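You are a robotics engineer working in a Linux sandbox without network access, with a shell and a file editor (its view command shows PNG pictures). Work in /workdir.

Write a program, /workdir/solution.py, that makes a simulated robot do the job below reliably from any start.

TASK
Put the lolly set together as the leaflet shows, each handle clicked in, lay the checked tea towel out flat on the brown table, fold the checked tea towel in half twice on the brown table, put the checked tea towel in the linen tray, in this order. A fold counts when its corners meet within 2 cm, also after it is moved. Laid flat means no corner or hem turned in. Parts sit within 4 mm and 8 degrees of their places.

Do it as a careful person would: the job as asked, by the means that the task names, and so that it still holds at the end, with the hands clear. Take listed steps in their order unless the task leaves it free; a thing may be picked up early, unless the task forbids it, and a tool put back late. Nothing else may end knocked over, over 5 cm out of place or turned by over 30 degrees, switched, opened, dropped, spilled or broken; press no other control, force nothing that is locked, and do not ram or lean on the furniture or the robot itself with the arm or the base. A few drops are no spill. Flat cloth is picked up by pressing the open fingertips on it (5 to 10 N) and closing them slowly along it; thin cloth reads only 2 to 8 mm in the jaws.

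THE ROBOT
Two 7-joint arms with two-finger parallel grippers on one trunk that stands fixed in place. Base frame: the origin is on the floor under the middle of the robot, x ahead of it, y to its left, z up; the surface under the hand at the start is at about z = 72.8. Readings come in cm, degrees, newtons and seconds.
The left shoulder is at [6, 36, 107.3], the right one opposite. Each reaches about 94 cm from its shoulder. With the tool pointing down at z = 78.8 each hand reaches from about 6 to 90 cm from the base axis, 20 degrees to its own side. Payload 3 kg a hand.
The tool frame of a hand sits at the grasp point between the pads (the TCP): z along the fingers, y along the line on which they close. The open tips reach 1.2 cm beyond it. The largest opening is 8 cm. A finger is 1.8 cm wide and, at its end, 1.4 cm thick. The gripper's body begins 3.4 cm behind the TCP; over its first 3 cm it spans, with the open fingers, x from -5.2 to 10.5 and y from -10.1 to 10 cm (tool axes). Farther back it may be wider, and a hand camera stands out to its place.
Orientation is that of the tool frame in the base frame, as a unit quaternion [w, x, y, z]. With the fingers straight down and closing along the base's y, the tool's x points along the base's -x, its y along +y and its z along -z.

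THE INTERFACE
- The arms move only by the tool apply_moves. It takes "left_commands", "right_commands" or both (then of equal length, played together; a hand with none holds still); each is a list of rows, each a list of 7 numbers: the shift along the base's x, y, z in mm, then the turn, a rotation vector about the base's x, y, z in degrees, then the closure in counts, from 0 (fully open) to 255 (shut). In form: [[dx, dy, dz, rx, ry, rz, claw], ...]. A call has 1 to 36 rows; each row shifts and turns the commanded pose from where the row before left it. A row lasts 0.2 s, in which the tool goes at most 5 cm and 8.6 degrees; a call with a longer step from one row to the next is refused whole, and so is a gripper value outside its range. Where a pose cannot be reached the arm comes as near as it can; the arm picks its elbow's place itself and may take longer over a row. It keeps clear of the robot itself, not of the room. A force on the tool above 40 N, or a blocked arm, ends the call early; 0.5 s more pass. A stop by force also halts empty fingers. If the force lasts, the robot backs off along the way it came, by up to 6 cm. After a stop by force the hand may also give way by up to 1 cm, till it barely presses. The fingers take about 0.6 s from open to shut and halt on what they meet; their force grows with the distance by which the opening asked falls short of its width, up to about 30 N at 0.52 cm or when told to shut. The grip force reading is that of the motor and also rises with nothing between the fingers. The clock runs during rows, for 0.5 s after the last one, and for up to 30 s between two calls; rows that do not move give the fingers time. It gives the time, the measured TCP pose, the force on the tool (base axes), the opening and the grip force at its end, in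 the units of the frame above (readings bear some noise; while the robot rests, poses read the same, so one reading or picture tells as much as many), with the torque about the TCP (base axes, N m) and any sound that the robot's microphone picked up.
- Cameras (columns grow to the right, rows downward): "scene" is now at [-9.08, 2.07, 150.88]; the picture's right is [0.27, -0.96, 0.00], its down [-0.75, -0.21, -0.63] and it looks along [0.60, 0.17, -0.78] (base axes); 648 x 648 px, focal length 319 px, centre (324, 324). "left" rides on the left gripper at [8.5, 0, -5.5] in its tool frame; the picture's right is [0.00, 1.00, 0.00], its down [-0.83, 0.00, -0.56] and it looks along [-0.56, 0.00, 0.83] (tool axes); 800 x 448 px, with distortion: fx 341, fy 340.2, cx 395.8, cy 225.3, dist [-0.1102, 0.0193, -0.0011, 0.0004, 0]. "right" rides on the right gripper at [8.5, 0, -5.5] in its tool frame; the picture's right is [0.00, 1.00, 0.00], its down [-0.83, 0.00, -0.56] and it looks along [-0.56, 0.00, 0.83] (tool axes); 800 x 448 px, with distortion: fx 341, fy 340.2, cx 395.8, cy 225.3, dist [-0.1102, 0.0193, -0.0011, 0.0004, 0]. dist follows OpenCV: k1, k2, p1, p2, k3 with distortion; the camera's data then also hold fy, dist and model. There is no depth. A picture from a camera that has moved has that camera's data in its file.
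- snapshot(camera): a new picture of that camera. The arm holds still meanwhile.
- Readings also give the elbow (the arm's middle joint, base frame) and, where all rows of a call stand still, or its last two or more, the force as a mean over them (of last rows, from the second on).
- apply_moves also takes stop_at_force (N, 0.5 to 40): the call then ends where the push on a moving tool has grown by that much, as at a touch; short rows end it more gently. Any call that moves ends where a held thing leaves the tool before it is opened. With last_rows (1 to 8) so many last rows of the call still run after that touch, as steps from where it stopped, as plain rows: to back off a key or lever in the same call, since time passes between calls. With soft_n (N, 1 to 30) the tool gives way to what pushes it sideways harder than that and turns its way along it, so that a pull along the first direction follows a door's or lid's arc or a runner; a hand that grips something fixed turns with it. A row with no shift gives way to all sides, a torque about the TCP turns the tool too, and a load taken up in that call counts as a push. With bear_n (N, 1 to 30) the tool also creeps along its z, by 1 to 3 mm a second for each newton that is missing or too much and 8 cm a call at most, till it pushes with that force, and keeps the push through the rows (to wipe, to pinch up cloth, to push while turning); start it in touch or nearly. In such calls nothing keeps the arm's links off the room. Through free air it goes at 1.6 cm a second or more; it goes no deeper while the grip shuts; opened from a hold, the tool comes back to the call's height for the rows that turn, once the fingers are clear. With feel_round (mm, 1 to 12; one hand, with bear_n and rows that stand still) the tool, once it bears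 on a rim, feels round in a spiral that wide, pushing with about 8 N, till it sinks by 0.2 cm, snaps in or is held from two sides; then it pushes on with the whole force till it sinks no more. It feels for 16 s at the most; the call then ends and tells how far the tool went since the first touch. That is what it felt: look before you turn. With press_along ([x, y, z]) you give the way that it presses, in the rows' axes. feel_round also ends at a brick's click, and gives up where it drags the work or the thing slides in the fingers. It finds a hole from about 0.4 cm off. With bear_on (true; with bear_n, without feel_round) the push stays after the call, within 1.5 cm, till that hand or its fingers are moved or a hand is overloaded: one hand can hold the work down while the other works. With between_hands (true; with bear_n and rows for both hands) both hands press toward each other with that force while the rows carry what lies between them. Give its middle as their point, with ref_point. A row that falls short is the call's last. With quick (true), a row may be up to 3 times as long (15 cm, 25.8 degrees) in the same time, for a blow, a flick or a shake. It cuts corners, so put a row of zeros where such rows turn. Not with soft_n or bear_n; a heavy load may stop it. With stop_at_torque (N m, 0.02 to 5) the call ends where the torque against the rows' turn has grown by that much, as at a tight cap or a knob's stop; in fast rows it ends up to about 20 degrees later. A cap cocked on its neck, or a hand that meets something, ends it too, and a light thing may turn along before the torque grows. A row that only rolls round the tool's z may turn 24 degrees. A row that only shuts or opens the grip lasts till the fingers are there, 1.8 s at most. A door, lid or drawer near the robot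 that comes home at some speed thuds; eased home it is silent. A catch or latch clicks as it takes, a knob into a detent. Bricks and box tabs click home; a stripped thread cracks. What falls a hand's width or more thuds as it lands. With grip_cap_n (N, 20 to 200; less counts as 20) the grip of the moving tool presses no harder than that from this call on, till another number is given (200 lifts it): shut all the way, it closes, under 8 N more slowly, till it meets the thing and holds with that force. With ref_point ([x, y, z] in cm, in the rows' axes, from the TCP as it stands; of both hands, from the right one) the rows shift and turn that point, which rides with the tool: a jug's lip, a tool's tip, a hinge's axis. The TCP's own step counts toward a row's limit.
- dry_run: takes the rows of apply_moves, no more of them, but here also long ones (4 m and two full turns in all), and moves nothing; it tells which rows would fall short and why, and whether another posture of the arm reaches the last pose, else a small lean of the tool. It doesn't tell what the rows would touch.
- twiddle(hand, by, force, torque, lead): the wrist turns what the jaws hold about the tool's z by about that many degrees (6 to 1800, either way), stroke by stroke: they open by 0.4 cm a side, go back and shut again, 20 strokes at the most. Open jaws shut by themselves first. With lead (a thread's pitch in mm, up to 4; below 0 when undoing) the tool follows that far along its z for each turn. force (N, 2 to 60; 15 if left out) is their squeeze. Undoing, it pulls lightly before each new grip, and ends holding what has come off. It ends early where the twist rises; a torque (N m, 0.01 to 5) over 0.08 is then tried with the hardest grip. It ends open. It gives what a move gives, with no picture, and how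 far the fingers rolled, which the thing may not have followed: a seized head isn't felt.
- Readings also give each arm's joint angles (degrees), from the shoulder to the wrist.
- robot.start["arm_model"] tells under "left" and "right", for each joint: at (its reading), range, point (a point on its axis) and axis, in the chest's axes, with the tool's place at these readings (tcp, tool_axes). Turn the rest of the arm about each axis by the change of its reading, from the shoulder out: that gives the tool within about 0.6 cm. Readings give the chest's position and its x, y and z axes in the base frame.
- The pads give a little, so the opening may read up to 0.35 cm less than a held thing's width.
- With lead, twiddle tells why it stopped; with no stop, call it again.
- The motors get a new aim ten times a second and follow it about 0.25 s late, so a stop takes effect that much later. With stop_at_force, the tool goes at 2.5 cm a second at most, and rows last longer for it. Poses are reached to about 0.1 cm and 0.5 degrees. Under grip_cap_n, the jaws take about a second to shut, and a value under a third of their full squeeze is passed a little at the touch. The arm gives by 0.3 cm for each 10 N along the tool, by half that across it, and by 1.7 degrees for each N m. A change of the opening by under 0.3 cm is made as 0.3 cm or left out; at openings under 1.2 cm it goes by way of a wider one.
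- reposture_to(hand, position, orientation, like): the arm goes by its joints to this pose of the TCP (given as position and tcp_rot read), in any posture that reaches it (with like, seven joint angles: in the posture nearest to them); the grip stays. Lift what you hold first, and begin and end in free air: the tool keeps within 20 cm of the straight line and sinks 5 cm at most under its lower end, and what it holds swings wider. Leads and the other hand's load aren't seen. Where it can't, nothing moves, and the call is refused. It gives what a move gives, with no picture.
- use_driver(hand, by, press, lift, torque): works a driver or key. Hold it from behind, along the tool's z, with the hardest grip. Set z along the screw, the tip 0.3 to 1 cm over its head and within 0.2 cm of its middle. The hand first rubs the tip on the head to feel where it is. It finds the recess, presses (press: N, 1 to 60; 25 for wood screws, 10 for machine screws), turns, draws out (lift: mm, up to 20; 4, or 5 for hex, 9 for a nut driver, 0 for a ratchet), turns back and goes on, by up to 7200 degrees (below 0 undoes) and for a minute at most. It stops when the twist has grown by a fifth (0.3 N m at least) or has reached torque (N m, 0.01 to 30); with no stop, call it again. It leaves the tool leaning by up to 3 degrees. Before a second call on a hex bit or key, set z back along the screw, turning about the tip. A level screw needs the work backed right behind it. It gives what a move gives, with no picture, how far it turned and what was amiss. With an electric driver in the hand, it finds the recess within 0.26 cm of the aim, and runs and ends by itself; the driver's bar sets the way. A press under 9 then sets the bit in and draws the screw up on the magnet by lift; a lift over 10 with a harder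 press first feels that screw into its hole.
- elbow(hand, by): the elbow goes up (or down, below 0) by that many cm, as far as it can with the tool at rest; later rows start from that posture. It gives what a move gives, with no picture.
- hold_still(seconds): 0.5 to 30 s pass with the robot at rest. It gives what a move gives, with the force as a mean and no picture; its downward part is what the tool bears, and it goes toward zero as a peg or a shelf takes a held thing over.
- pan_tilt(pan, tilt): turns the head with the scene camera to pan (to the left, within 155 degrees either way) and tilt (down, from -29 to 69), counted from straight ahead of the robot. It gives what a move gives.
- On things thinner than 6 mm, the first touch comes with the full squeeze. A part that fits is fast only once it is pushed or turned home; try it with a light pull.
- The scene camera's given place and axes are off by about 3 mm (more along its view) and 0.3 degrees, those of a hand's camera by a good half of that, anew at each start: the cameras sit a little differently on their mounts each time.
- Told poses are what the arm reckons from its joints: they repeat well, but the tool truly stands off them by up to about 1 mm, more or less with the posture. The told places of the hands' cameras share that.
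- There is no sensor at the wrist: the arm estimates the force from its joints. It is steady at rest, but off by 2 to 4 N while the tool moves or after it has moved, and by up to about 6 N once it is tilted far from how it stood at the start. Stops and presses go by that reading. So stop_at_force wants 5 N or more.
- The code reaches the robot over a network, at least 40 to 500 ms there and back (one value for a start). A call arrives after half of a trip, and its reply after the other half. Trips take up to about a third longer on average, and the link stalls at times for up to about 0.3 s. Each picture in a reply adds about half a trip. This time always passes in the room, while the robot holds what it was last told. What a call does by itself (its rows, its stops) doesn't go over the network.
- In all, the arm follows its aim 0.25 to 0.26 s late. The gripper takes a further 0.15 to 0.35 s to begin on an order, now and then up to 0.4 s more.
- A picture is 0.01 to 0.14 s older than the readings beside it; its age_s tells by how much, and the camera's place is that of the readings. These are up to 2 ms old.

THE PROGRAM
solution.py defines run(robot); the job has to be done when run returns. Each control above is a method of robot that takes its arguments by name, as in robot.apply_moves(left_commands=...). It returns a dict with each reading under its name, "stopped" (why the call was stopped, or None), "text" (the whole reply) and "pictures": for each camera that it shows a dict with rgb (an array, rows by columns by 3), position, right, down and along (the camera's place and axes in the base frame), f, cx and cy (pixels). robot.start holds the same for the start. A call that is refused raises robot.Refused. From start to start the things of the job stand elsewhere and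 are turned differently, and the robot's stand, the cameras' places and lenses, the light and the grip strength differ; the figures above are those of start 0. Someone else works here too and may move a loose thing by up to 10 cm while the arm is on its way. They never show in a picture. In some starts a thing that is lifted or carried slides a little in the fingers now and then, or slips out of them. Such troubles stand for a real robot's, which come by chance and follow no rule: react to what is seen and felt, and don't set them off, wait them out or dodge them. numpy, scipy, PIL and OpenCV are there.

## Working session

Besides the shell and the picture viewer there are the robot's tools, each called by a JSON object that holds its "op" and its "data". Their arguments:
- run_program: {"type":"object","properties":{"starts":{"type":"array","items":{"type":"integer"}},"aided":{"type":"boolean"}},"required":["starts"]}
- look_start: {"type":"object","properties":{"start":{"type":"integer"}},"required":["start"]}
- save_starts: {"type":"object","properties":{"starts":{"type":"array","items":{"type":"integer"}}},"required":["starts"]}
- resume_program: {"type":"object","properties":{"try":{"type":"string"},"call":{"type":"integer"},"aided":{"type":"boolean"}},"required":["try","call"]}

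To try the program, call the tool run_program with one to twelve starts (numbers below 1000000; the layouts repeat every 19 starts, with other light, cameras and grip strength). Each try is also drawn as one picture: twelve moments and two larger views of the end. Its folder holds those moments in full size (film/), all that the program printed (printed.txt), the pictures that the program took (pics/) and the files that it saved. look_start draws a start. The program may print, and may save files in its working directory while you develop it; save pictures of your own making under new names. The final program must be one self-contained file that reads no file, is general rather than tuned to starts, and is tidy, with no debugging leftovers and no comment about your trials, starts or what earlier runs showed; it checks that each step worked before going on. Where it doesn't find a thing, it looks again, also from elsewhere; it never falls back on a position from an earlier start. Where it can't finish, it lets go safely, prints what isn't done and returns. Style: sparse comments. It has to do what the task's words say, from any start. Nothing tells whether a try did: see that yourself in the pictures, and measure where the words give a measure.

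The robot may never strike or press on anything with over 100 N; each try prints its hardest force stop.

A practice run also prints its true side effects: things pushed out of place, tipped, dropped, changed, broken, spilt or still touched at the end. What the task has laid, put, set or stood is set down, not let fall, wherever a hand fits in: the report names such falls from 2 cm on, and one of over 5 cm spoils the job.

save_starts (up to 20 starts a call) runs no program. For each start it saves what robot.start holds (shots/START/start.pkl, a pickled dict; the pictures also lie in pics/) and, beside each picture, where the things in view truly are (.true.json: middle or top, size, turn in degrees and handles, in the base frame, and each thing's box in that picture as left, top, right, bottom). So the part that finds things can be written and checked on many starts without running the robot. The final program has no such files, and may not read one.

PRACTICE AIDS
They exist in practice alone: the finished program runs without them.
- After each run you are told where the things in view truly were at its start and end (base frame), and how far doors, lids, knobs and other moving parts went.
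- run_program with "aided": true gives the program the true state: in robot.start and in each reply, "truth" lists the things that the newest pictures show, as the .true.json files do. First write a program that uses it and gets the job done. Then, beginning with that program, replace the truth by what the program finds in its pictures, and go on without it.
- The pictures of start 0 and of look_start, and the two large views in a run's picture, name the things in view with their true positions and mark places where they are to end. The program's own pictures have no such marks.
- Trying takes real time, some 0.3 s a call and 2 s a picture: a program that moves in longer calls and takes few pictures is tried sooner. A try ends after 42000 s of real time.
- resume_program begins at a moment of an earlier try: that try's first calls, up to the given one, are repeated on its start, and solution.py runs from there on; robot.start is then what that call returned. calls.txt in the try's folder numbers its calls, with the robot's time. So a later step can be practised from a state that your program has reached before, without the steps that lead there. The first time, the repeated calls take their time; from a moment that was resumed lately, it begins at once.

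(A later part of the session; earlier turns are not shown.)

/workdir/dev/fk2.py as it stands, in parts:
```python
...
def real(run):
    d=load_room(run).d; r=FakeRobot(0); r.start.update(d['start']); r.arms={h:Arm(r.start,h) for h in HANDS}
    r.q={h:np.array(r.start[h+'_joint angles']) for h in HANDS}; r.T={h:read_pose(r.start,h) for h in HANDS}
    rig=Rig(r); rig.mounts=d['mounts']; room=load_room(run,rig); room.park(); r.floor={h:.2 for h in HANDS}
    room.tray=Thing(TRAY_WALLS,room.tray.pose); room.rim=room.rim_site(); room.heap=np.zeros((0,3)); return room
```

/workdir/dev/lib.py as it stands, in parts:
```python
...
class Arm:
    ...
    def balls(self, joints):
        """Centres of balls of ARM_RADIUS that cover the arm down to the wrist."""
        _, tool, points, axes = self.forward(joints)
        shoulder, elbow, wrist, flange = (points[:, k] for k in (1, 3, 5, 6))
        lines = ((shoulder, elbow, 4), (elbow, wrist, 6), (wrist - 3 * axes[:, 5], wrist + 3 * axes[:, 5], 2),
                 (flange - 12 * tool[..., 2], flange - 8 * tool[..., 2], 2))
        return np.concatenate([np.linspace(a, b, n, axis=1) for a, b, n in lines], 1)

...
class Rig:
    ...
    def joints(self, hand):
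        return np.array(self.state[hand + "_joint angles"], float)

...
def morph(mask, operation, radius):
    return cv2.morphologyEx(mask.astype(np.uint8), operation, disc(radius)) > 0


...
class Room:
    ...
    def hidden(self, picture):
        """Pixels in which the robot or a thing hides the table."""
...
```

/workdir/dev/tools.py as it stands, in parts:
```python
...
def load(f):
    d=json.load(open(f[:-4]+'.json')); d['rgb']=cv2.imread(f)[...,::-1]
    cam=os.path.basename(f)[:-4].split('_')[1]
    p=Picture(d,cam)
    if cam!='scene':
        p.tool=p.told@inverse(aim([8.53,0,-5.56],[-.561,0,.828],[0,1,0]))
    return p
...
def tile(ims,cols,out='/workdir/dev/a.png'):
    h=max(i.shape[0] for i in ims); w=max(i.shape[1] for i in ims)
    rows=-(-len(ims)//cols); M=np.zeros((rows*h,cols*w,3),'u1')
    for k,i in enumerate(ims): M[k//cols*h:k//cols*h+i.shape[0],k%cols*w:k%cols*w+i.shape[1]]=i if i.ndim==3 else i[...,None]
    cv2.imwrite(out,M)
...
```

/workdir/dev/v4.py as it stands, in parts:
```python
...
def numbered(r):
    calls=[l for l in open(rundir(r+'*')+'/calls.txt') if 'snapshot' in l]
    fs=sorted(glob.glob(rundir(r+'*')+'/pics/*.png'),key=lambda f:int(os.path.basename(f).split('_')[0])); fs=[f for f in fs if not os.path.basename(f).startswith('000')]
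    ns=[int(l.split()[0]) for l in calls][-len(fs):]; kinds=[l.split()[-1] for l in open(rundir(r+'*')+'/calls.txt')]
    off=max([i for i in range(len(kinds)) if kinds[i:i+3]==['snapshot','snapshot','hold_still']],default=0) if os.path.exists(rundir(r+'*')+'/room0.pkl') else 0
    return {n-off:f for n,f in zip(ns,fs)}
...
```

```bash
cd /workdir/dev; cat tools.py v3.py | head -90; cat fk2.py; cat par.sh
```

```text
from lib import *
import json,glob,pickle,time,sys,os
np.set_printoptions(precision=2,suppress=True,linewidth=220)
def load(f):
    d=json.load(open(f[:-4]+'.json')); d['rgb']=cv2.imread(f)[...,::-1]
    cam=os.path.basename(f)[:-4].split('_')[1]
    p=Picture(d,cam)
    if cam!='scene':
        p.tool=p.told@inverse(aim([8.53,0,-5.56],[-.561,0,.828],[0,1,0]))
    return p
class View:
    def __init__(s,pic,box=None,k=1):
        s.pic=pic; s.k=k; x,y,w,h=box or (0,0,pic.width,pic.height); s.o=np.array([x,y])
        M=np.array([[k,0,(-x+.5)*k-.5],[0,k,(-y+.5)*k-.5]],float)
        s.im=cv2.warpAffine(pic.rgb[...,::-1].copy(),M,(int(w*k),int(h*k)),flags=cv2.INTER_CUBIC)
    def px(s,uv): return (np.asarray(uv)-s.o+.5)*s.k-.5
    def line(s,a,b,c=(0,255,0)):
        P=np.linspace(a,b,8)
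        if (s.pic.depth(P)<1).any(): return
        cv2.polylines(s.im,[(s.px(s.pic.project(P))*16).astype('i4')],False,c,1,cv2.LINE_AA,4)
    def dots(s,uv,c=(0,255,0),r=1):
        for p in s.px(np.reshape(uv,(-1,2))): cv2.circle(s.im,tuple(int(v) for v in np.round(p)),r,c,-1)
    def box(s,T,lo,hi,c=(0,255,0)):
        C=np.array(list(itertools.product(*zip(lo,hi))),float)
        for i in range(8):
            for j in (1,2,4):
                if not i&j: s.line(apply(T,C[i]),apply(T,C[i|j]),c)
def around(pic,P,w,h,k):
    u,v=pic.project(P); return View(pic,(int(u-w/2),int(v-h/2),w,h),k)
def tile(ims,cols,out='/workdir/dev/a.png'):
    h=max(i.shape[0] for i in ims); w=max(i.shape[1] for i in ims)
    rows=-(-len(ims)//cols); M=np.zeros((rows*h,cols*w,3),'u1')
    for k,i in enumerate(ims): M[k//cols*h:k//cols*h+i.shape[0],k%cols*w:k%cols*w+i.shape[1]]=i if i.ndim==3 else i[...,None]
    cv2.imwrite(out,M)
def shot(s,cam):
    d=pickle.load(open(f'/workdir/shots/{s}/start.pkl','rb'))
    if cam=='scene': return Picture(d['pictures'][cam],cam)
    p=Picture(d['pictures'][cam],cam); p.tool=read_pose(d,cam); p.opening=d[cam+'_gripper_width']; return p
def show_fit(v,thing,others=(),reach=3):
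    p=v.pic
    l,px,n,c=match_outline(thing,p,reach,others)
    v.dots(px,(0,0,255)); v.dots(p.project(apply(thing.pose,thing.outline(p,2)[0])),(0,255,0),0)
    return v
def pic(d):
    p=Picture.__new__(Picture); p.__dict__.update(d); return p
def survey(run):
    d=pickle.load(open(f'/workdir/runs/{run}/survey.pkl','rb'))
    d['scene']=pic(d['scene']); d['views']=[pic(x) for x in d['views']]; d['cal']={h:[pic(x) for x in v] for h,v in d['cal'].items()}; return d
def outl(v,things,c=(0,255,0)):
    for t in things:
        if t is not None: v.dots(v.pic.project(apply(t.pose,t.outline(v.pic,1.5)[0])),c,0)
    return v
SH={s.name:s for s in (MOULD,HANDLE,FUNNEL,STAND,BLOCK,TRAY,LEAFLET,TABLE)}
def rundir(r): return sorted(glob.glob(f'/workdir/runs/{r}'))[-1]
def load_room(r,rig=None,which=-1):
    f=sorted(glob.glob(rundir(r)+'/room*.pkl'),key=lambda f:int(f.split('room')[-1][:-4]))[which]
    d=pickle.load(open(f,'rb')); room=Room(rig); t=lambda x:None if x is None else Thing(SH[x[0]],x[1])
    for k in ("table","tray","leaflet","stand","block"): setattr(room,k,t(d[k]))
    room.loose=[t(x) for x in d['loose']]; room.seated={k:t(x) for k,x in d['seated'].items()}; room.heap=d['heap']; room.d=d
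    return room
def run_pic(r,f,room,opening=1.5):
    if isinstance(f,int): f=glob.glob(rundir(r)+f'/pics/{f:03d}_*.png')[0]
    p=load(f); p.file=os.path.basename(f)
    if p.camera!='scene':
        p.tool=p.told@inverse(room.d['mounts'][p.camera]); p.pose=p.told@room.d['errors'][p.camera]; p.opening=opening
    return p
def survey_pics(r,room):
    fs=sorted(glob.glob(rundir(r)+'/pics/*.png')); k=max(i for i,f in enumerate(fs) if 'scene' in f)
    return run_pic(r,fs[k],room),[run_pic(r,f,room) for f in fs[k+1:]]
class Top:
    def __init__(s,room,k=2.0,loose=False):
        s.k=k; s.im=np.full((int(115*k),int(170*k),3),255,'u1')
        for t,c in [(room.table,(190,210,230)),(room.tray,(60,170,220)),(room.leaflet,(150,150,150)),(room.stand,(220,120,30)),(room.block,(40,110,170))]+[(t,(0,0,255)) for t in room.loose if loose]:
            if t: cv2.fillConvexPoly(s.im,cv2.convexHull(s.px(apply(t.pose,t.shape.corners))),c)
        for y in (36,-36): cv2.circle(s.im,tuple(map(int,s.px([[6,y]])[0])),int(80*k),(0,160,0),1)
    def px(s,P): P=np.asarray(P,float); return np.round(np.stack([(90-P[:,1])*s.k,(125-P[:,0])*s.k],1)).astype('i4')
    def poly(s,P,c,closed=True): cv2.polylines(s.im,[s.px(P)],closed,c,1)
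    def text(s,t): cv2.putText(s.im,str(t),(3,15),0,.5,(0,0,0)); return s.im
def notes(r,kind=None):
    f=open(rundir(r)+'/notes.pkl','rb'); out=[]
    try:
        while 1: out.append(pickle.load(f))
    except EOFError: pass
    fs=sorted(glob.glob(rundir(r)+'/pics/*.png'),key=lambda f:int(os.path.basename(f).split('_')[0]))
    fs=[f for f in fs if not os.path.basename(f).startswith('000')]
    for n in out: n['files']=fs[n['pic']-n.get('n',1):n['pic']]; n['run']=r
    return [n for n in out if kind in (None,n['kind'])]
def watch_views(n,room):
    things=[Thing(SH[a],b) for a,b in n['things']]; views=[]
    for f in n['files']:
from fake import *
lib.LOGFILE[0]=open('/dev/null','w')
lib.tell=lib.true=lib.errs=lambda *a:None; lib.PAR={}
class O:
    def __init__(s,*a): pass
    def corner_like(s,tip,inward,w): return Corner(tip,inward,90)
    def span(s,c,d): return c.tip+d*c.inward,5
    def square(s,t,i): return t
    def reach(s,t,i): return 0
lib.Outline=O
def pr(s,h,g,*a): s.move(h,g); return False
Rig.probe=pr
lib.locate_tray=lambda room:room.park()
def take(s,hand,part,grasp,joints):
    s.room.travel({hand:backed(s.pick_pose(part,grasp),10)},{hand:joints}); s.rig.move(hand,s.pick_pose(part,grasp)); s.room.carried[hand]=part.shape,inverse(part.pose)@s.rig.pose(hand)
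Assembly.take=take
def ready(st,shift=(0,0,0)):
    room=fake_room(st); room.loose=[]; rig=room.rig; rig.robot.floor={h:.2 for h in HANDS}
    for t in [room.table]+room.things(): t.pose=shifted(t.pose,np.array(shift,float))
    A=Assembly(room); room.seated={k:Thing(s,A.seat(k)) for k,(s,_) in enumerate(SEATS)}
    for _ in range(3):
        if not A.make_room(): break
        room.park()
    room.tray=Thing(TRAY_WALLS,room.tray.pose); room.rim=room.rim_site(); room.heap=np.zeros((0,3))
    return room
def real(run):
    d=load_room(run).d; r=FakeRobot(0); r.start.update(d['start']); r.arms={h:Arm(r.start,h) for h in HANDS}
    r.q={h:np.array(r.start[h+'_joint angles']) for h in HANDS}; r.T={h:read_pose(r.start,h) for h in HANDS}
    rig=Rig(r); rig.mounts=d['mounts']; room=load_room(run,rig); room.park(); r.floor={h:.2 for h in HANDS}
    room.tray=Thing(TRAY_WALLS,room.tray.pose); room.rim=room.rim_site(); room.heap=np.zeros((0,3)); return room
#!/bin/bash
export OMP_NUM_THREADS=1; cd /workdir/dev
timeout 550 python3 $1 0 1 2 3 4 5 6 7 8 9 > /tmp/o1 2>&1 &
timeout 550 python3 $1 10 11 12 13 14 15 16 17 18 > /tmp/o2 2>&1; wait; cat /tmp/o1 /tmp/o2 | cut -c1-260
```

```bash
cd /workdir/dev; cat > w8.py <<'E'
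from fk2 import *
from v4 import numbered
ims=[]
for r,c in (('098_start6',404),('098_start10',389),('098_start13',383)):
    room=real(r); num=numbered(r); p=load(num[max(k for k in num if k<=c)])
    m=room.hidden(p); im=p.rgb[...,::-1].copy(); e=m&~morph(m,cv2.MORPH_ERODE,1); im[e]=(0,0,255); ims.append(im)
    print(r,room.rig.joints('left'),p.eye, room.rig.arms['left'].balls(room.rig.joints('left'))[0][3])
tile(ims,3)
E
python3 w8.py; head -c 600 ../runs/098_start6/calls.txt; sed -n 400,404p ../runs/098_start6/calls.txt; ls ../runs/098_start6
```

```text
098_start6 [-18.44 -43.04  -4.72 141.86   4.82  62.64 -23.95] [ -9.25   2.86 151.  ] [ -8.98  31.72 135.99]
098_start10 [-18.29 -43.1   -4.8  142.64   4.71  61.91 -23.87] [ -9.62   3.65 151.02] [ -9.01  31.77 136.  ]
098_start13 [-14.83 -43.32  -7.4  142.43   2.26  61.95 -21.88] [ -8.83   1.4  151.02] [ -9.46  32.99 135.91]
1 0.1 s snapshot
2 0.3 s snapshot
3 1.9 s apply_moves
4 4.8 s apply_moves
5 6.2 s apply_moves
6 6.3 s snapshot
7 6.7 s snapshot
8 8.1 s apply_moves
9 8.2 s snapshot
10 8.4 s snapshot
11 10.1 s pan_tilt
12 10.2 s snapshot
13 14.5 s apply_moves
14 14.6 s snapshot
15 16.8 s apply_moves
16 16.9 s snapshot
17 19.1 s apply_moves
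18 19.2 s snapshot
19 21.6 s apply_moves
20 27.8 s apply_moves
21 30.7 s apply_moves
22 31.9 s apply_moves
23 33.5 s apply_moves
24 41.9 s apply_moves
25 42.0 s snapshot
26 46.2 s apply_moves
27 46.3 s snapshot
28 48.4 s apply_moves
29 50.0 s apply_moves
30 51.2 s apply_move400 848.3 s apply_moves
401 849.9 s apply_moves
402 854.9 s apply_moves
403 855.9 s pan_tilt
404 856.0 s snapshot
calls.txt
film
film.png
log.txt
notes.pkl
pics
printed.txt
room224.pkl
room23.pkl
room302.pkl
room317.pkl
room318.pkl
solution.py
```

View /workdir/dev/a.png

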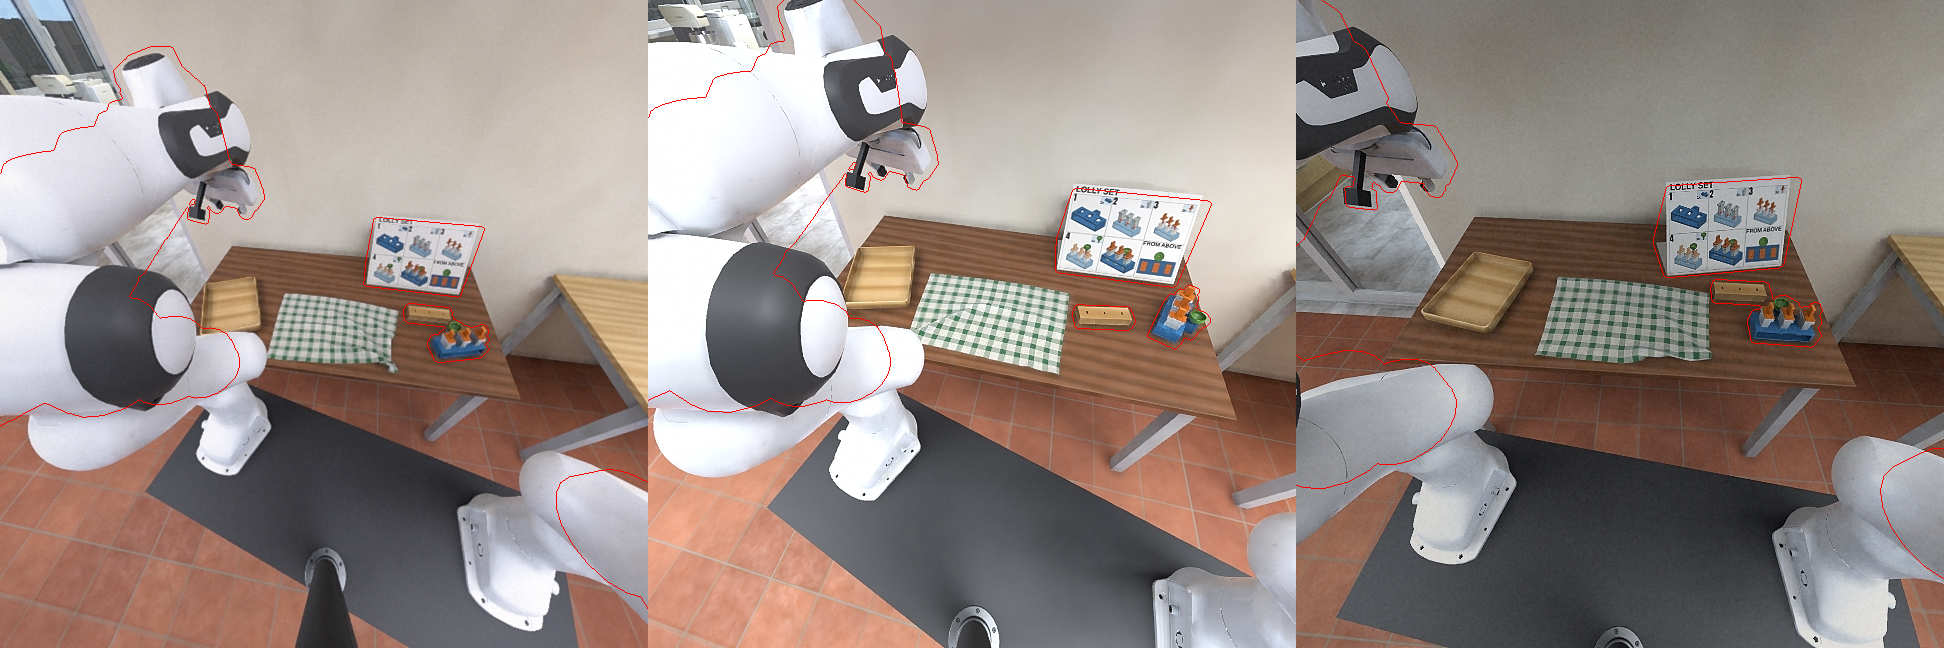

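```bash
cd /workdir; cat src/20_grasps.py; sed -n 1,250p src/22_lolly.py
```

```text
# ---------------------------------------------------------------- ways to hold the parts

class Grasp:
    """The tool's pose in a part's frame, the width between the jaws, and how much it is disliked."""

    def __init__(self, pose, width, cost, skew=0.0):
        self.pose, self.width, self.cost = pose, width, cost
        self.span = (width + 1.8 * abs(np.sin(np.radians(skew)))) / np.cos(np.radians(skew))
        self.opening = min(self.span + 2 * JAW_ROOM, OPEN)


def grasps(shape, spot, approach, closing, width, tilts=(0,), cost=0.0, skews=(0,)):
    """All grasps that put the middle of the pads on `spot`, with the camera on either side."""
    found = []
    for tilt, skew, side, turn in itertools.product(tilts, skews, (1, -1), symmetries(shape)):
        jaws = rot(approach, skew) @ closing
        along = rot(jaws, tilt) @ approach
        pose = turn @ backed(aim(spot, along, side * np.cross(jaws, along)), 0.3)
        found.append(Grasp(pose, width, cost + (abs(abs(tilt) - abs(tilts[0])) + abs(skew)) / 100, skew))
    return found


def all_round(shape, spot, closing, width):
    return [g for tilt in range(0, 360, 20) for g in grasps(shape, spot, rot(closing, tilt) @ Z, closing, width, cost=0.5)]


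def symmetries(shape):
    return [frame(R=rot(Z, turn)) for turn in range(0, 360, 20 if shape is FUNNEL else 180)]


FAN = (0, 15, -15, 30, -30)
PICKS = {
    MOULD: (grasps(MOULD, (0, 0, 2.0), Z, X, 2.0, (0, 15, 30, 45))
            + grasps(MOULD, (0, 0, 2.0), Z, Y, 4.0, (0, 15, 30, 45), 0.1)
            + grasps(MOULD, (0, 0, 2.2), X, Y, 4.0, FAN, 0.2)
            + grasps(MOULD, (0, 0, 6.8), X, Y, 4.7, FAN, 0.3)
            + grasps(MOULD, (0, -1.2, 2.6), Y, X, 2.0, FAN, 0.2)
            + grasps(MOULD, (0, 0, 6.9), -Z, X, 2.7, (0, 15, 30))
            + grasps(MOULD, (0, 0, 6.9), -Z, Y, 4.7, (0, 15, 30), 0.1)),
    HANDLE: (grasps(HANDLE, (-0.3, 0, 7.1), X, Y, 2.2, FAN + (45, 58))
             + grasps(HANDLE, (-0.3, 0, 5.25), X, Y, 4.64, FAN + (45, 58), 0.15)
             + grasps(HANDLE, (0, 0, 2.2), X, Y, 1.0, FAN + (40,), 0.5)
             + grasps(HANDLE, (0, -0.3, 7.1), Y, X, 0.9, FAN)),
    FUNNEL: (grasps(FUNNEL, (0, 0, 4.1), Z, X, 4.25, (40, 46))
             + grasps(FUNNEL, (0, 0, 1.0), Z, X, 1.1, (45, 25), 0.4)
             + grasps(FUNNEL, (0, 0, 4.9), Y, X, 4.25, (0, 20, -20, -40), 0.1)),
}
SHIFTS = {
    MOULD: (PICKS[MOULD] + grasps(MOULD, (0, 0, 1.2), Z, X, 2.0, (0, 20, 40), 0.2, (25, -25))
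            + [g for spot, closing, width in (((0, 0, 2.2), Y, 4.0), ((0, 0, 4.6), Y, 4.0), ((0.6, 0, 6.8), Y, 4.7),
                                              ((0, 1.2, 2.2), X, 2.0), ((0, 1.2, 4.6), X, 2.0), ((0, 1.6, 6.8), X, 2.7))
               for g in all_round(MOULD, spot, closing, width)]),
    HANDLE: (PICKS[HANDLE] + grasps(HANDLE, (0, 0, 1.6), X, Y, 1.0, FAN, 0.3, (30, -30))
             + grasps(HANDLE, (-1.75, 0, 5.24), X, Z, 0.3, FAN, 0.8, (0, 25, -25))
             + [g for z, closing, width in ((7.3, X, 0.9), (7.3, Y, 2.2), (5.25, X, 2.66), (5.25, Y, 4.64), (1.8, X, 0.3))
                for g in all_round(HANDLE, (0, 0, z), closing, width)]),
    FUNNEL: PICKS[FUNNEL] + all_round(FUNNEL, (0, 0, 0.9), X, 1.1) + all_round(FUNNEL, (0, 0, 4.9), X, 4.25),
    STAND: (grasps(STAND, (7.5, 0, 3.3), -Z, Y, 7.2, (38, 44, 50, 56, 62))
            + grasps(STAND, (0, 5.9, 2.4), -Z, -X, 2.8, (50, 56, 62), 0.3)[::2]),
}
RELAYS = {
    MOULD: (grasps(MOULD, (0, -1.0, 4.5), Y, X, 2.0, (0, 10, -10))
            + grasps(MOULD, (0, -0.7, 2.6), Y, X, 2.0, (30, 60), 0.1)),
    HANDLE: (grasps(HANDLE, (0, 0, 2.2), Y, X, 0.3, (25, 10, 50, 70))
             + grasps(HANDLE, (-0.5, 0, 5.1), X, Y, 4.64, (-30, -45), 0.4)),
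    FUNNEL: (grasps(FUNNEL, (0, 0, 1.1), Y, X, 1.1, (15, 5, 40, 65))
             + grasps(FUNNEL, (0, -0.2, 4.7), Y, X, 4.25, (45,), 0.4)),
}
SETTINGS = {
    MOULD: grasps(MOULD, (0, 0, 6.9), -Z, X, 2.7) + grasps(MOULD, (0, 0, 6.9), -Z, Y, 4.7, cost=0.4),
    HANDLE: grasps(HANDLE, (0, 0, 6.5), -Z, X, 0.9) + grasps(HANDLE, (0, 0, 6.5), -Z, Y, 2.2, cost=0.4),
    FUNNEL: [g for g in grasps(FUNNEL, (0, 0, 5.0), -Z, X, 4.25, (14,)) if g.pose[2, 0] < 0],
}


def hand_gap(first, first_width, second, second_width):
    """Least room between two hands on one part, each coming and going with its jaws a little open."""
    room = 2.0
    for still, held, moving, width in ((first, first_width, second, second_width),
                                       (second, second_width, first, first_width)):
        points = skin_of(hand_parts(moving, width + 2 * JAW_ROOM))
        room = clearance(hand_parts(still, held), np.vstack([points, points - 1.5 * moving[:3, 2]]), room)
    return room


# ---------------------------------------------------------------- the lolly set

class Assembly:
    """The right hand picks each part, the left holds it while the right takes it anew, the right sets it in."""

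    def __init__(self, room):
        self.room, self.rig = room, room.rig
        self.misses = []

    def run(self):
        troubled = False
        for _ in range(24):
            try:
                if troubled:
                    self.recover()
                troubled, pictures = False, self.survey()
                if self.straighten(pictures):
                    continue
                if len(self.room.seated) == len(SEATS) and not self.make_room():
                    return
                for index in range(len(SEATS)):
                    if index not in self.room.seated:
                        self.fill(index)
            except Failure as trouble:
                print(f"Lolly set: {trouble}; looking again.")
                log("TROUBLE", trouble)  #D
                troubled = True
        raise Failure("the lolly set is not complete")

    def seat(self, index):
        return self.room.stand.pose @ SEATS[index][1]

    def survey(self):
        room, pictures = self.room, []
        for across, distance, yaws in ((-31, 50, (45, 0, -45)), (-8, 46, (60, 15)), (-45, 42, (20, -25)), (-31, 40, (75, -70))):
            pictures += room.look_at("right", apply(room.table.pose, [24, across, 0]), distance, yaws)
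            if not room.felt:
                room.feel_table(pictures)
            self.take_stock(pictures)
            log("stock", list(room.seated), " ".join(f"{t.shape.name[0]}{np.round(t.middle[:2], 1)}{angle_between(t.pose[:3, 2], Z):.0f}{'L' * t.leaning}" for t in [room.stand, room.block] + room.loose if t), room.z)  #D
            dump(room, f"room{CALLS[0]}.pkl")  #D
            if room.stand and len(room.loose) + len(room.seated) == len(SEATS):
                break
        if room.stand is None:
            raise Failure("the lolly stand was not found")
        return pictures

    def take_stock(self, pictures):
        room = self.room
        if room.stand and fit(room.stand, [(p, hiders(p, room.things())) for p in pictures], (0.6, 0.6, 0, 0, 0, 3)) < 0.6:
            room.stand = None
        room.block, room.loose, room.seated = None, [], {}
        room.stand = room.stand or find(STAND, pictures, room.table, room.things())
        if room.stand is None:
            return
        room.stand.pose[2, 3] = room.z
        room.block = find(BLOCK, pictures, room.table, room.things())
        expected = [Thing(shape, self.seat(k)) for k, (shape, _) in enumerate(SEATS)]
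        for index in reversed(range(len(SEATS))):
            if coverage(expected[index], pictures, room.things()) > 0.55:
                room.seated[index] = expected[index]
        for index in reversed(range(len(SEATS))):
            part = None if index in room.seated else find(SEATS[index][0], pictures, room.table, room.things())
            if part:
                room.loose.append(part)

    def straighten(self, pictures):
        """Sets a mould upright that leans in its hole; tells whether there was one."""
        room, rig = self.room, self.rig
        for index, part in room.seated.items():
            if part.shape is HANDLE or part.shape is MOULD and index + 3 not in room.seated:
                seen = Thing(part.shape, part.pose)
                fit(seen, [(p, hiders(p, room.things(part))) for p in pictures], (0, 0, 0, 5, 8, 0),
                    frame(at_height(part.middle, room.z + 4), part.pose[:3, :3]), (8, 5, 3))
                log("  lean", index, gap(seen.pose, part.pose)[1])  #D
                grasp = SETTINGS[part.shape][0]
                setting = self.setting_pose(index, grasp.pose, grasp.width + 1.6)
                if gap(seen.pose, part.pose)[1] > 5.5 and setting:
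                    rig.asked["right"] = grasp.width + (3.6 if part.shape is HANDLE else 2.2)
                    room.travel({"right": shifted(setting[0], 6 * Z)}, {"right": setting[1]})
                    if rig.probe("right", shifted(setting[0], 0.3 * Z), 0.5, 8):
                        raise Failure(f"the fingers met something on the way to a {part.shape.name}")
                    rig.grip("right", grasp.opening)
                    self.close_on("right", part, grasp)
                    self.let_go("right", 1.0)
                    return True
        return False

    def make_room(self):
        """Slides the finished set aside if it stands where the towel is to lie; tells whether it did."""
        room, rig, stand = self.room, self.rig, self.room.stand
        load = [stand, *room.seated.values()]
        sheet, lane = Thing(SHEET, room.towel_site(load)), Thing(LANE, room.rim_site(load))
        rim = stand.skin[np.abs(STAND.skin[:, 2] - 1) < 0.45]
        now = min(sheet.distance(rim).min(), lane.distance(rim).min() + 3)
        log("room", now)  #D
        if now > 9:
            return False
        others = [t for t in room.things() if t not in load]
        points, moves = skin_of(others), []
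        for x, y, turn in itertools.product(range(-30, 21, 2), range(-40, 1, 2), (0, 12, -12, 24, -24)):
            pose = frame(stand.pose[:3, 3] + [x, y, 0], rot(Z, turn) @ stand.pose[:3, :3])
            there = apply(pose @ inverse(stand.pose), rim)
            free = min(sheet.distance(there).min(), lane.distance(there).min() + 3, 12)
            if free > now + 2 and room.rim_distance(there).min() > 2.5:
                cost = np.hypot(x, y) + abs(turn) / 5 - 4 * free
                moves += [(cost, blend(stand.pose, pose, 0.5), pose), (cost + 3, shifted(pose, [-0.2 * x, -0.8 * y, 0]), pose)]
        plans = sorted((plan for g in SHIFTS[STAND] for plan in self.pick_plans("right", stand, [g])), key=lambda plan: plan[0])
        for _, bend, pose in sorted(moves, key=lambda move: move[0]):
            steps = [blend(a, b, share) @ inverse(stand.pose) for a, b in ((stand.pose, bend), (bend, pose))
                     for share in np.linspace(0.2, 1, 5)]
            if min(clearance(others, apply(step, rim)) for step in steps) < min(1.2, clearance(others, rim)):
                continue
            for plan in plans:
                tools = [step @ stand.pose @ plan[3].pose for step in steps]
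                joints, slack = rig.arms["right"].solve(tools + [backed(tools[-1], 9)], plan[4])
                if slack.min() > 6 and all(min(clearance(hand_parts(t, OPEN), points), room.arm_room("right", q, points)) > 0.6
                                           for t, q in zip(tools, joints)):
                    self.take(*plan[1:])
                    hold = room.carried.pop("right")[1]
                    log("slide stand", stand.middle, pose[:3, 3], gap(pose, stand.pose))  #D
                    rig.move("right", [shifted(p @ hold, 0.1 * Z) for p in (stand.pose, bend, pose)], speed=0.8, turn=2.0)
                    stand.pose = rig.pose("right") @ inverse(hold)
                    self.reseat()
                    self.let_go("right", 1.4)
                    return True
        return False

    def fill(self, index):
        shape = SEATS[index][0]
        settings = [g for g in SETTINGS[shape] if self.setting_pose(index, g.pose, g.width)]
        if not settings:
            raise Failure(f"the place of a {shape.name} is out of reach")
        relays = [Grasp(r.pose, r.width, r.cost + self.next_grasp(r, settings)[0]) for r in RELAYS[shape]]
        parts = [part for part in self.room.loose if part.shape is shape]
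        plans = [plan for part in parts for plan in self.pick_plans("right", part, PICKS[shape], relays)]
        if min((plan[0] for plan in plans), default=np.inf) > 1.0 + 0.5 * (shape is not HANDLE):
            shifts = [plan for part in parts for hand in HANDS for plan in self.pick_plans(hand, part, SHIFTS[shape])]
            if not shifts:
                raise Failure(f"no {shape.name} is within reach")
            self.pick(*min(shifts, key=lambda plan: plan[0])[1:])
            raise Failure(f"a {shape.name} has to be put down where there is more room")
        log("fill", index, "cost", min(plans, key=lambda plan: plan[0])[0])  #D
        self.pick(*min(plans, key=lambda plan: plan[0])[1:])
        self.hand_over("right", relays)
        self.hand_over("left", settings)
        self.insert(index)

    @staticmethod
    def next_grasp(held, choices):
        """The best grasp for the second hand beside the first, with its cost."""
        best = (np.inf, None)
        for grasp in sorted(choices, key=lambda g: g.cost):
            if grasp.cost >= best[0]:
                break
            cost = grasp.cost + tightness(hand_gap(held.pose, held.width, grasp.pose, grasp.width), 1.0)
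            if cost < best[0]:
                best = cost, grasp
        return best

    def pick_plans(self, hand, part, choices, relays=None):
        room, arm = self.room, self.rig.arms[hand]
        picks = [g for g in choices if (part.pose @ g.pose)[2, 2] < (-0.6 if relays else -0.45)]
        tools = [self.pick_pose(part, g) for g in picks]
        if not picks:
            return []
        joints, slack = arm.solve(tools)
        slack = np.minimum(slack, arm.solve([backed(t, 10) for t in tools], joints)[1])
        points, plans = room.obstacles(part), []
        costs = [g.cost + max(20 - s, 0) / 30 + 0.4 * sum(np.less(gap(tool, miss), (1.5, 20)).all() for miss in self.misses)
                 for g, s, tool in zip(picks, slack, tools)]
        for k in np.argsort(costs):
            if slack[k] < 4 or any(plan[0] <= costs[k] for plan in plans):
                continue
            parts = [p for back in (0, 3, 6, 10) for p in hand_parts(backed(tools[k], back), picks[k].opening)]
            free = min(clearance(parts, points), parts[2].lowest - room.z, room.arm_room(hand, joints[k], points))
            if gap(tools[k], part.pose @ picks[k].pose)[0] > 0.9 or free > 0 and clearance(parts, part.skin) < 0.15:
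                continue
            cost = costs[k] + tightness(free, 1.2) + 0.5 * (clearance(parts, room.heap) < 0)
            if np.isfinite(cost) and relays:
                cost += self.next_grasp(picks[k], relays)[0]
            if np.isfinite(cost):
                plans.append((cost, hand, part, picks[k], joints[k]))
        return plans

    def pick_pose(self, part, grasp):
        tool = part.pose @ grasp.pose
        lowest = min(f.lowest for f in fingers(tool, grasp.opening))
        return shifted(tool, max(0.0, self.room.z + 0.15 - lowest) * Z)

    def take(self, hand, part, grasp, joints):
        room, rig = self.room, self.rig
        log("  pick", hand, part.middle, grasp.pose[:3, 3], grasp.pose[:3, 2], grasp.width)  #D
        rig.asked[hand] = grasp.opening
        self.misses.append(self.pick_pose(part, grasp))
        room.travel({hand: backed(self.pick_pose(part, grasp), 10), OTHER[hand]: room.home(OTHER[hand])}, {hand: joints})
        planned = part.middle
        for back in (2.5, 0.0):
            picture = rig.look(hand)
            share = fit(part, [(picture, hiders(picture, room.things()))],
                        (0.4, 0.4, 0.2, 5, 5, 5) if part.leaning else (0.6, 0.6, 0.03, 0, 0, 6), reaches=(14, 8, 4, 3))
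            log("  pick look", round(share, 2), part.middle - planned)  #D
            if share < 0.45 or norm(planned - part.middle) > 0.9:
                raise Failure(f"a {part.shape.name} is not where it was")
            tool = backed(self.pick_pose(part, grasp), back)
            rig.probe(hand, tool, 0.5, 8)
            if not rig.is_at(hand, tool, 0.4):
                raise Failure(f"the fingers met something on the way to a {part.shape.name}")
        self.close_on(hand, part, grasp)
        self.misses.pop()

    def pick(self, hand, part, grasp, joints):
        room, rig = self.room, self.rig
        self.take(hand, part, grasp, joints)
        room.loose.remove(part)
        if clearance([room.stand], part.skin) < 0.5:
            # The stand's sides are open, and a part may reach under its top.
            points = skin_of(room.solids(hand, rig.pose(hand)))
            away = max((2.5 * heading(a) for a in range(0, 360, 20)), key=lambda by: clearance(room.things(), points + by))
            room.go({hand: shifted(rig.pose(hand), away + 0.1 * Z)}, speed=0.6)
        room.go({hand: shifted(rig.pose(hand), 2 * Z)}, speed=1.0)

    def close_on(self, hand, part, grasp):
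        width = self.rig.grip(hand, 0.0)
        log("  closed", hand, width, grasp.width, self.rig.force(hand))  #D
        if not max(grasp.width - 0.5, 0.05) < width < grasp.span + 0.4:
            self.rig.grip(hand, grasp.opening)
            raise Failure(f"the {hand} hand did not get hold of a {part.shape.name}")
        self.room.carried[hand] = part.shape, inverse(part.pose) @ self.rig.pose(hand)

    def watch(self, hand, pictures):
        """Finds how the part truly sits in the hand, where it may have slid or turned."""
        room, rig = self.room, self.rig
        shape, hold = room.carried[hand]
        tool = pictures[0].tool
        views = [(p, hiders(p, room.things()) + hand_parts(rig.pose(OTHER[p.camera]), rig.opening(OTHER[p.camera])))
                 for p in pictures]
        note('watch', hand=hand, shape=shape.name, hold=hold, n=len(pictures), poses={h: rig.pose(h) for h in HANDS}, openings={h: rig.opening(h) for h in HANDS}, things=[(t.shape.name, t.pose) for t in room.things()])  #D
        best, top = None, 0.0
        slides = [(0, 0, 0)] + list(itertools.product((0, 0.7, -0.7), (0, 0.7, -0.5), (0, 18, -18)))[1:]
        for x, z, turn in slides:
            part = Thing(shape, tool @ twist([x, 0, z, 0, turn, 0]) @ inverse(hold))
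            share = fit(part, views, (0.3, 0.08, 0.3, 1.5, 6, 1.5), tool, (14, 8, 5, 3), shape is MOULD)
            if share > top + 0.08:
                best, top = part, share
            if top > 0.72:
                break
        if top < 0.4:
            raise Failure(f"the {shape.name} is not to be seen in the {hand} hand")
        slip = inverse(tool) @ best.pose @ hold  #D
```

```bash
cd /workdir; sed -n 250,441p src/22_lolly.py; cat src/12_models.py
```

```text
        slip = inverse(tool) @ best.pose @ hold  #D
        log("  watch", hand, round(top, 2), slip[:3, 3], rotvec(slip[:3, :3]), (x, z, turn))  #D
        room.carried[hand] = shape, inverse(best.pose) @ tool
        return best

    def meeting(self, giver, shape, holds):
        """A pose of the part, low over the middle of the table, at which both hands reach their holds with ease."""
        room, rig = self.room, self.rig
        spots, rim, free = room.free_spots((44, 78), (-26, 24))
        ground = (0.45 * np.maximum(20 - rim, 0) + 0.35 * np.maximum(8 - free, 0) + 0.05 * norm(spots[:, :2] - [56, 0])
                  + 0.05 * norm((spots - rig.place(giver))[:, :2]))
        left, right = holds["left"][:3, 2], holds["right"][:3, 2]
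        level = aim((0, 0, 0), -Z, Y)[:3, :3] @ aim((0, 0, 0), right + left + 1e-3, right - left)[:3, :3].T
        body = skin_of([p for h in HANDS for back in (0, 5, 10) for p in hand_parts(backed(holds[h], back), 5.0)])
        body = 1.5 * np.unique(np.round((np.vstack([body, shape.skin]) - shape.middle) / 1.5), axis=0)
        relief, poses, costs = room.relief(), [], []
        for yaw, pitch, roll in itertools.product((0, 20, -20, 40, -40), (0, 18, -18, 36), (0, 15, -15)):
            R = rot(Z, yaw) @ rot(Y, -pitch) @ rot(X, roll) @ level
            low = (body @ R.T)[body @ R[2] < 9]
            heights = (relief(spots[:, None] + low) - low[:, 2]).max(1)
            here = ground + heights + 0.02 * (abs(yaw) + abs(pitch) + abs(roll))
            for _ in range(5):
                k = here.argmin()
                poses.append(frame(spots[k] + heights[k] * Z - R @ shape.middle, R))
                costs.append(here[k])
                here[norm(spots - spots[k]) < 9] = np.inf
        costs, joints, withdrawn = np.array(costs), {}, {}
        for hand in HANDS:
            tools = [pose @ holds[hand] for pose in poses]
            joints[hand], slack = rig.arms[hand].solve(tools)
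            withdrawn[hand], spare = rig.arms[hand].solve([backed(t, 13) for t in tools], joints[hand])
            slack = np.minimum(slack, spare)
            costs += np.where(slack < 8, np.inf, 0.3 * np.maximum(22 - slack, 0))
            costs += 0.01 * np.abs(joints[hand] - rig.joints(hand)).max(1)
        points = room.obstacles()
        for k in np.argsort(costs)[:np.isfinite(costs).sum()]:
            chosen = {h: joints[h][k] for h in HANDS}
            if min(room.room_between(chosen), *(room.arm_room(h, q[h][k], points) for h in HANDS for q in (joints, withdrawn))) > 2:
                return poses[k], chosen
        raise Failure("the hands find no place to meet")

    def hand_over(self, giver, choices):
        room, rig, taker = self.room, self.rig, OTHER[giver]
        shape, hold = room.carried[giver]
        _, grasp = self.next_grasp(Grasp(hold, rig.opening(giver), 0), choices)
        if grasp is None:
            raise Failure(f"the {shape.name} leaves no room for the {taker} hand")
        pose, joints = self.meeting(giver, shape, {giver: hold, taker: grasp.pose})
        log("  meet", giver, round(_, 2), apply(pose, shape.middle) - room.z * Z, "rim", round(room.rim_distance(pose[None, :3, 3])[0]), grasp.pose[:3, 3], grasp.pose[:3, 2])  #D
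        rig.asked[taker] = grasp.opening
        room.travel({giver: pose @ hold, taker: backed(pose @ grasp.pose, 13)}, joints)
        room.go({taker: backed(pose @ grasp.pose, 6)}, speed=2.0)
        part = self.watch(giver, [rig.look(giver), rig.look(taker)])
        tool = part.pose @ grasp.pose
        if hand_gap(rig.pose(giver), rig.opening(giver), tool, grasp.width) < 0.05:
            raise Failure(f"the {shape.name} has slid too far in the {giver} hand")
        room.go({taker: backed(tool, 2)}, speed=2.0, settle=0)
        if rig.probe(taker, tool, 0.5, 8) and not rig.is_at(taker, tool, 0.3):
            raise Failure(f"the {taker} hand met something on the way to the {shape.name}")
        self.close_on(taker, part, grasp)
        rig.grip(giver, rig.opening(giver) + 2 * JAW_ROOM)
        del room.carried[giver]
        room.go({giver: backed(rig.pose(giver), 13)}, speed=2.5)

    def setting_pose(self, index, hold, width):
        """The easiest tool pose, with its joints, that puts a part held in this way in its seat."""
        room, arm = self.room, self.rig.arms["right"]
        tools = [self.seat(index) @ turn @ hold for turn in symmetries(SEATS[index][0])]
        joints, slack = arm.solve(tools)
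        slack = np.minimum(slack, arm.solve([shifted(t, 9 * Z) for t in tools], joints)[1])
        points, costs = room.obstacles(room.seated.get(index)), []
        for tool, q, s in zip(tools, joints, slack):
            free = min(room.hand_room(hand_parts(tool, width + 1.0), points), room.arm_room("right", q, points))
            costs.append(np.inf if s < 3 else tightness(free, 0.8) + max(25 - s, 0) / 20
                         + np.abs(q - self.rig.joints("right")).max() / 600)
        k = int(np.argmin(costs))
        return (tools[k], joints[k]) if np.isfinite(costs[k]) else None

    def follow_stand(self, picture, others):
        room, before = self.room, self.room.stand.pose
        views = [(picture, hiders(picture, room.things() + others))]
        share = fit(room.stand, views, (0.4, 0.4, 0, 0, 0, 2), reaches=(12, 6, 4, 3))
        log("  stand", round(share, 2), room.stand.pose[:3, 3] - before[:3, 3], gap(room.stand.pose, before)[1])  #D
        if share < 0.45:
            raise Failure("the stand is not where it was")
        self.reseat()

    def reseat(self):
        for index, part in self.room.seated.items():
            part.pose = self.seat(index)

    def insert(self, index):
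        room, rig = self.room, self.rig
        shape, hold = room.carried["right"]
        setting = self.setting_pose(index, hold, rig.opening("right"))
        if setting is None:
            raise Failure(f"the {shape.name} cannot be set in as it is held")
        turn = inverse(self.seat(index)) @ setting[0] @ inverse(hold)

        def goal(height):
            return shifted(self.seat(index) @ turn @ room.carried["right"][1], height * Z)

        room.travel({"right": goal(DEPTHS[shape] + 2.2), "left": room.home("left")}, {"right": setting[1]})
        for height in (DEPTHS[shape] + 0.9, DEPTHS[shape] + 0.4):
            picture = rig.look("right")
            self.follow_stand(picture, [self.watch("right", [picture])])
            room.go({"right": goal(height)}, speed=1.0)
        blocked = rig.probe("right", goal(0.4), 0.5, 8) and not rig.is_at("right", goal(0.4), 0.6)
        log("  in", rig.place("right") - goal(0)[:3, 3], rig.force("right"), blocked)  #D
        if blocked:
            rig.send({"right": [rig.row("right")] * 2}, bear_n=8, feel_round=5, press_along=[0, 0, -1])
            log("  felt", rig.place("right") - goal(0)[:3, 3], extra(rig))  #D
            if rig.place("right")[2] > goal(DEPTHS[shape] - 1.2)[2, 3]:
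                raise Failure(f"the {shape.name} does not go into its place")
        if shape is HANDLE:
            self.click(goal(0))
        else:
            rig.probe("right", goal(-1.0), 0.12, 7)
        log("  home", rig.place("right") - goal(0)[:3, 3], rig.force("right"), extra(rig)[:12])  #D
        if abs(rig.place("right")[2] - goal(0)[2, 3]) > 0.55:
            raise Failure(f"the {shape.name} does not sit in its place")
        self.let_go("right", 1.0)
        room.seated[index] = Thing(shape, self.seat(index))

    def click(self, home):
        rig = self.rig
        for force in (28, 34):
            if rig.place("right")[2] > home[2, 3] + 0.6:
                rig.send({"right": [rig.row("right")] * 2}, bear_n=force - 4, feel_round=4, press_along=[0, 0, -1])
                log("  felt plug", rig.place("right") - home[:3, 3], extra(rig))  #D
            if not rig.heard("snap", "click"):
                rig.move("right", shifted(rig.pose("right"), -2.8 * Z), speed=0.12, stop_at_force=force)
            if rig.heard("snap", "click"):
                return
        raise Failure("a handle did not click in")

    def let_go(self, hand, by):
        self.rig.grip(hand, min(self.rig.opening(hand) + by, OPEN))
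        self.room.carried.pop(hand, None)
        self.room.go({hand: backed(self.rig.pose(hand), 9)}, speed=2.0)

    def put_down(self, hand):
        """Sets the part in a hand on a free place of the table, as nearly at rest as the hold allows."""
        room, rig = self.room, self.rig
        shape, hold = room.carried[hand]
        stances = []
        for rest, turn, share in itertools.product(shape.rests, symmetries(shape), np.linspace(0, 1, 7)):
            tool = rest @ turn @ hold
            tilt = share * angle_between(tool[:3, 2], -Z)
            tool = frame(R=rot(np.cross(tool[:3, 2], -Z), tilt)) @ tool
            part = Thing(shape, tool @ inverse(hold))
            tool = shifted(tool, -at_height(part.middle, part.lowest))
            *tips, body = hand_parts(tool, rig.opening(hand) + 1.0)
            if min(body.lowest - 0.8, *(tip.lowest + 0.3 for tip in tips)) > 0 and tool[2, 2] < -0.45:
                stances.append((tilt + 20 * tool[2, 2], tool))
        stance = min(stances, key=lambda s: s[0], default=(0, down(TIP * Z)))[1]
        spots, rim, free = room.free_spots((38, 70), (-58, 12))
        worth = np.minimum(free, 13) + np.minimum(rim, 9) - 0.05 * norm(spots[:, :2] - [52, -25])
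        worth -= np.maximum(norm((spots - rig.arms[hand].shoulder)[:, :2]) - 70, 0)
        tools = [frame(spot, rot(Z, yaw)) @ stance for spot in spots[np.argsort(-worth)[:60:4]] for yaw in range(0, 360, 20)]
        joints, slack = rig.arms[hand].solve(tools)
        points = room.obstacles()
        costs = np.array([tightness(clearance(hand_parts(t, OPEN), points), 3.0) for t in tools]) + np.arange(len(tools)) / 200
        for k in np.argsort(costs + np.maximum(25 - slack, 0) / 20 + (np.abs(joints - rig.joints(hand)).max(1) / 120) ** 2):
            if slack[k] > 4 and np.isfinite(costs[k]) and room.arm_room(hand, joints[k], points) > 1:
                room.travel({hand: shifted(tools[k], 3 * Z), OTHER[hand]: room.home(OTHER[hand])}, {hand: joints[k]})
                rig.probe(hand, shifted(tools[k], -1.0 * Z), 0.3, 6)
                log("  put down", hand, tools[k][:3, 3], rig.place(hand), tools[k][:3, 2])  #D
                return self.let_go(hand, 4.0)
        raise Failure(f"there is no room to put the {shape.name} down")

    def recover(self):
        room, rig = self.room, self.rig
        rig.rest()
        holders = [hand for hand in room.carried if rig.opening(hand) > 0.06][:1]
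        room.carried = {hand: room.carried[hand] for hand in holders}
        for hand in set(HANDS) - set(holders):
            if rig.asked[hand] == 0:
                rig.grip(hand, rig.opening(hand) + 2 * JAW_ROOM)
            rig.move(hand, backed(rig.pose(hand), 8), speed=2.0)
        for hand in holders:
            if room.hand_room(room.solids(hand, rig.pose(hand)), room.obstacles()) < 1:
                rig.move(hand, shifted(rig.pose(hand), 5 * Z), speed=1.5)
            self.put_down(hand)
        room.park()
        room.find_furniture()


def tightness(room, enough):
    return np.inf if room < 0.12 else 2 * max(1 - room / enough, 0) ** 2


def rounded(wx, wy, cut, *heights):
    return Hull([(i * (wx / 2 - a), j * (wy / 2 - cut + a), z)
                 for i in (-1, 1) for j in (-1, 1) for a in (0, cut) for z in heights])


# The parts have z up as they sit in the finished set, and x across their thin side.
MOULD = Shape("mould", "pale",
              [taper((0, 1.4, 3.1), (1.6, 2.0, 4.0), (6.4, 2.0, 4.0)), taper((6.4, 2.7, 4.7), (7.2, 2.7, 4.7))],
              [rot(Y, 180), rot(Y, 86), rot(X, 86), np.eye(3)])
HANDLE = Shape("handle", "orange",
               [taper((0, 0.28, 0.5), (0.4, 0.28, 1.0), (4.4, 0.28, 1.0)),
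                taper((4.38, 1.15, 3.1), (4.68, 1.45, 3.4), (5.1, 1.45, 3.4)),
                taper((5.1, 2.66, 4.64), (5.38, 2.66, 4.64)), rounded(0.86, 2.18, 0.18, 5.38, 8.5)],
               [rot(Y, 106), rot(Y, 77), rot(X, 111), rot(X, 68)])
FUNNEL = Shape("funnel", "green",
               [turned((0, 0.78), (0.4, 1.1), (2.5, 1.1)), turned((2.45, 1.65), (4.42, 4.32), (5.4, 4.32))],
               [rot(Y, 180), rot(Y, 69), rot(Y, 90)])
STAND = Shape("stand", "blue", [box((-8.2, -3.6, 0), (8.2, 3.6, 4.2)), box((-1.4, 3.6, 0), (1.4, 6.8, 4.2))], grain=0.9)
BLOCK = Shape("block", "wood", [taper((0, 16.4, 5.2), (3.0, 16.4, 5.2))], grain=0.9)
TRAY = Shape("tray", "wood", [rounded(31.0, 23.0, 1.0, 0, 3.5)], grain=1.5)
TRAY_WALLS = Shape("tray", "wood", [box((s * 14.9, -11.5, 0), (s * 15.5, 11.5, 3.5)) for s in (-1, 1)]
                   + [box((-15.5, s * 10.9, 0), (15.5, s * 11.5, 3.5)) for s in (-1, 1)], grain=1.0)
LEAFLET = Shape("leaflet", "pale", [taper((0, 19.3, 42.0), (26.5, 0.3, 42.0))], grain=2.0)
TABLE = Shape("table", "brown", [box((0, -64, -3), (70, 64, 0))], grain=30.0)
PLATE = Shape("plate", "black", [box((-15, -52, 70), (16.5, 52, 74))], grain=30.0)
LONG, SHORT = 51.4, 35.4
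DIAGONAL = float(np.hypot(LONG, SHORT))
CORNERS = np.array([(1, 1, 0), (1, -1, 0), (-1, -1, 0), (-1, 1, 0)]) * [SHORT / 2, LONG / 2, 0]
SHEET = Shape("towel", "cloth", [taper((0, SHORT, LONG), (2, SHORT, LONG))], grain=2.0)
LANE = Shape("half", "cloth", [box((0, -LONG / 4, 0), (SHORT, LONG / 4, 2))], grain=2.0)
PACKET = Shape("quarter", "cloth", [box((0, -LONG / 4, 0), (SHORT / 2, LONG / 4, 2))], grain=2.0)
TABLE_HEIGHT = 72.8
HALF = np.sign(CORNERS) * [LONG / 4, SHORT / 2, 0] + (2.5 - LONG / 4) * X
HALF_DROP, FOLD_BIAS = 23.5, 0.3
TRAY_FLOOR = 0.6
JAW_ROOM = 0.7

SEATS = ([(MOULD, frame((x, 0, 0.8))) for x in (-5.6, 0, 5.6)]
         + [(HANDLE, frame((x, 0, 2.95))) for x in (-5.6, 0, 5.6)]
         + [(FUNNEL, frame((0, 5.4, 1.65)))])
DEPTHS = {MOULD: 3.4, HANDLE: 5.05, FUNNEL: 2.55}

PAD = Shape("pad", "black", [Hull([(s * x, y, z) for s in (-1, 1) for y in (0.0, 1.02)
                                   for x, z in ((0.8, -0.56), (0.8, 0.95), (0.7, 1.14), (0.52, 1.22))])])
FINGER = Shape("finger", "pale",
               [box((-0.88, 0, -0.58), (0.88, 1.42, TIP)),
                Hull([(s * x, y, z) for s in (-1, 1) for x, y, z in (
                    (0.9, 0.9, -0.5), (0.9, 1.6, -0.5), (1.05, 2.65, -2.5), (1.05, 1.5, -4.0), (1.05, 2.65, -4.0))])])
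GRIPPER = Shape("gripper", "pale",
                [taper((-3.4, 3.9, 20.0), (-5.0, 4.2, 20.5), (-10.0, 4.8, 20.2)),
                 box((-5.2, -1.8, -7.6), (-2.0, 1.8, -4.5)),
                 Hull([(x, y, z) for y in (-1.1, 1.1) for x, z in ((7.6, -6.1), (9.35, -4.9), (10.6, -6.7), (8.8, -7.9))]),
                 Hull([(x, y, z + dz) for y in (-0.5, 0.5) for dz in (-0.6, 0.6) for x, z in ((2, -8.8), (8.5, -6.7))]),
                 rounded(9.2, 9.2, 2.7, -10.0, -28.0)], grain=1.0)
BALL = Shape("ball", "pale", [turned(*((ARM_RADIUS * np.sin(a), 2.1 * ARM_RADIUS * np.cos(a)) for a in (-1.2, -0.4, 0.4, 1.2)))],
             grain=9.0)


def fingers(tool, opening, shape=FINGER):
    return [Thing(shape, tool @ frame(R=rot(Z, turn)) @ frame(opening / 2 * Y)) for turn in (0, 180)]


def hand_parts(tool, opening):
    return fingers(tool, opening) + [Thing(GRIPPER, tool)]


def clearance(parts, points, enough=3.0):
    """Distance between solids and a cloud of points, up to `enough`."""
    for part in parts:
        local = apply(inverse(part.pose), points)
        for hull in part.shape.hulls:
            reach = max(enough, 0.0)
            near = ((local > hull.corners.min(0) - reach) & (local < hull.corners.max(0) + reach)).all(1)
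            if near.any():
                enough = min(enough, float(hull.distance(local[near]).min()))
    return enough


def skin_of(things):
    return np.vstack([t.skin for t in things])
```

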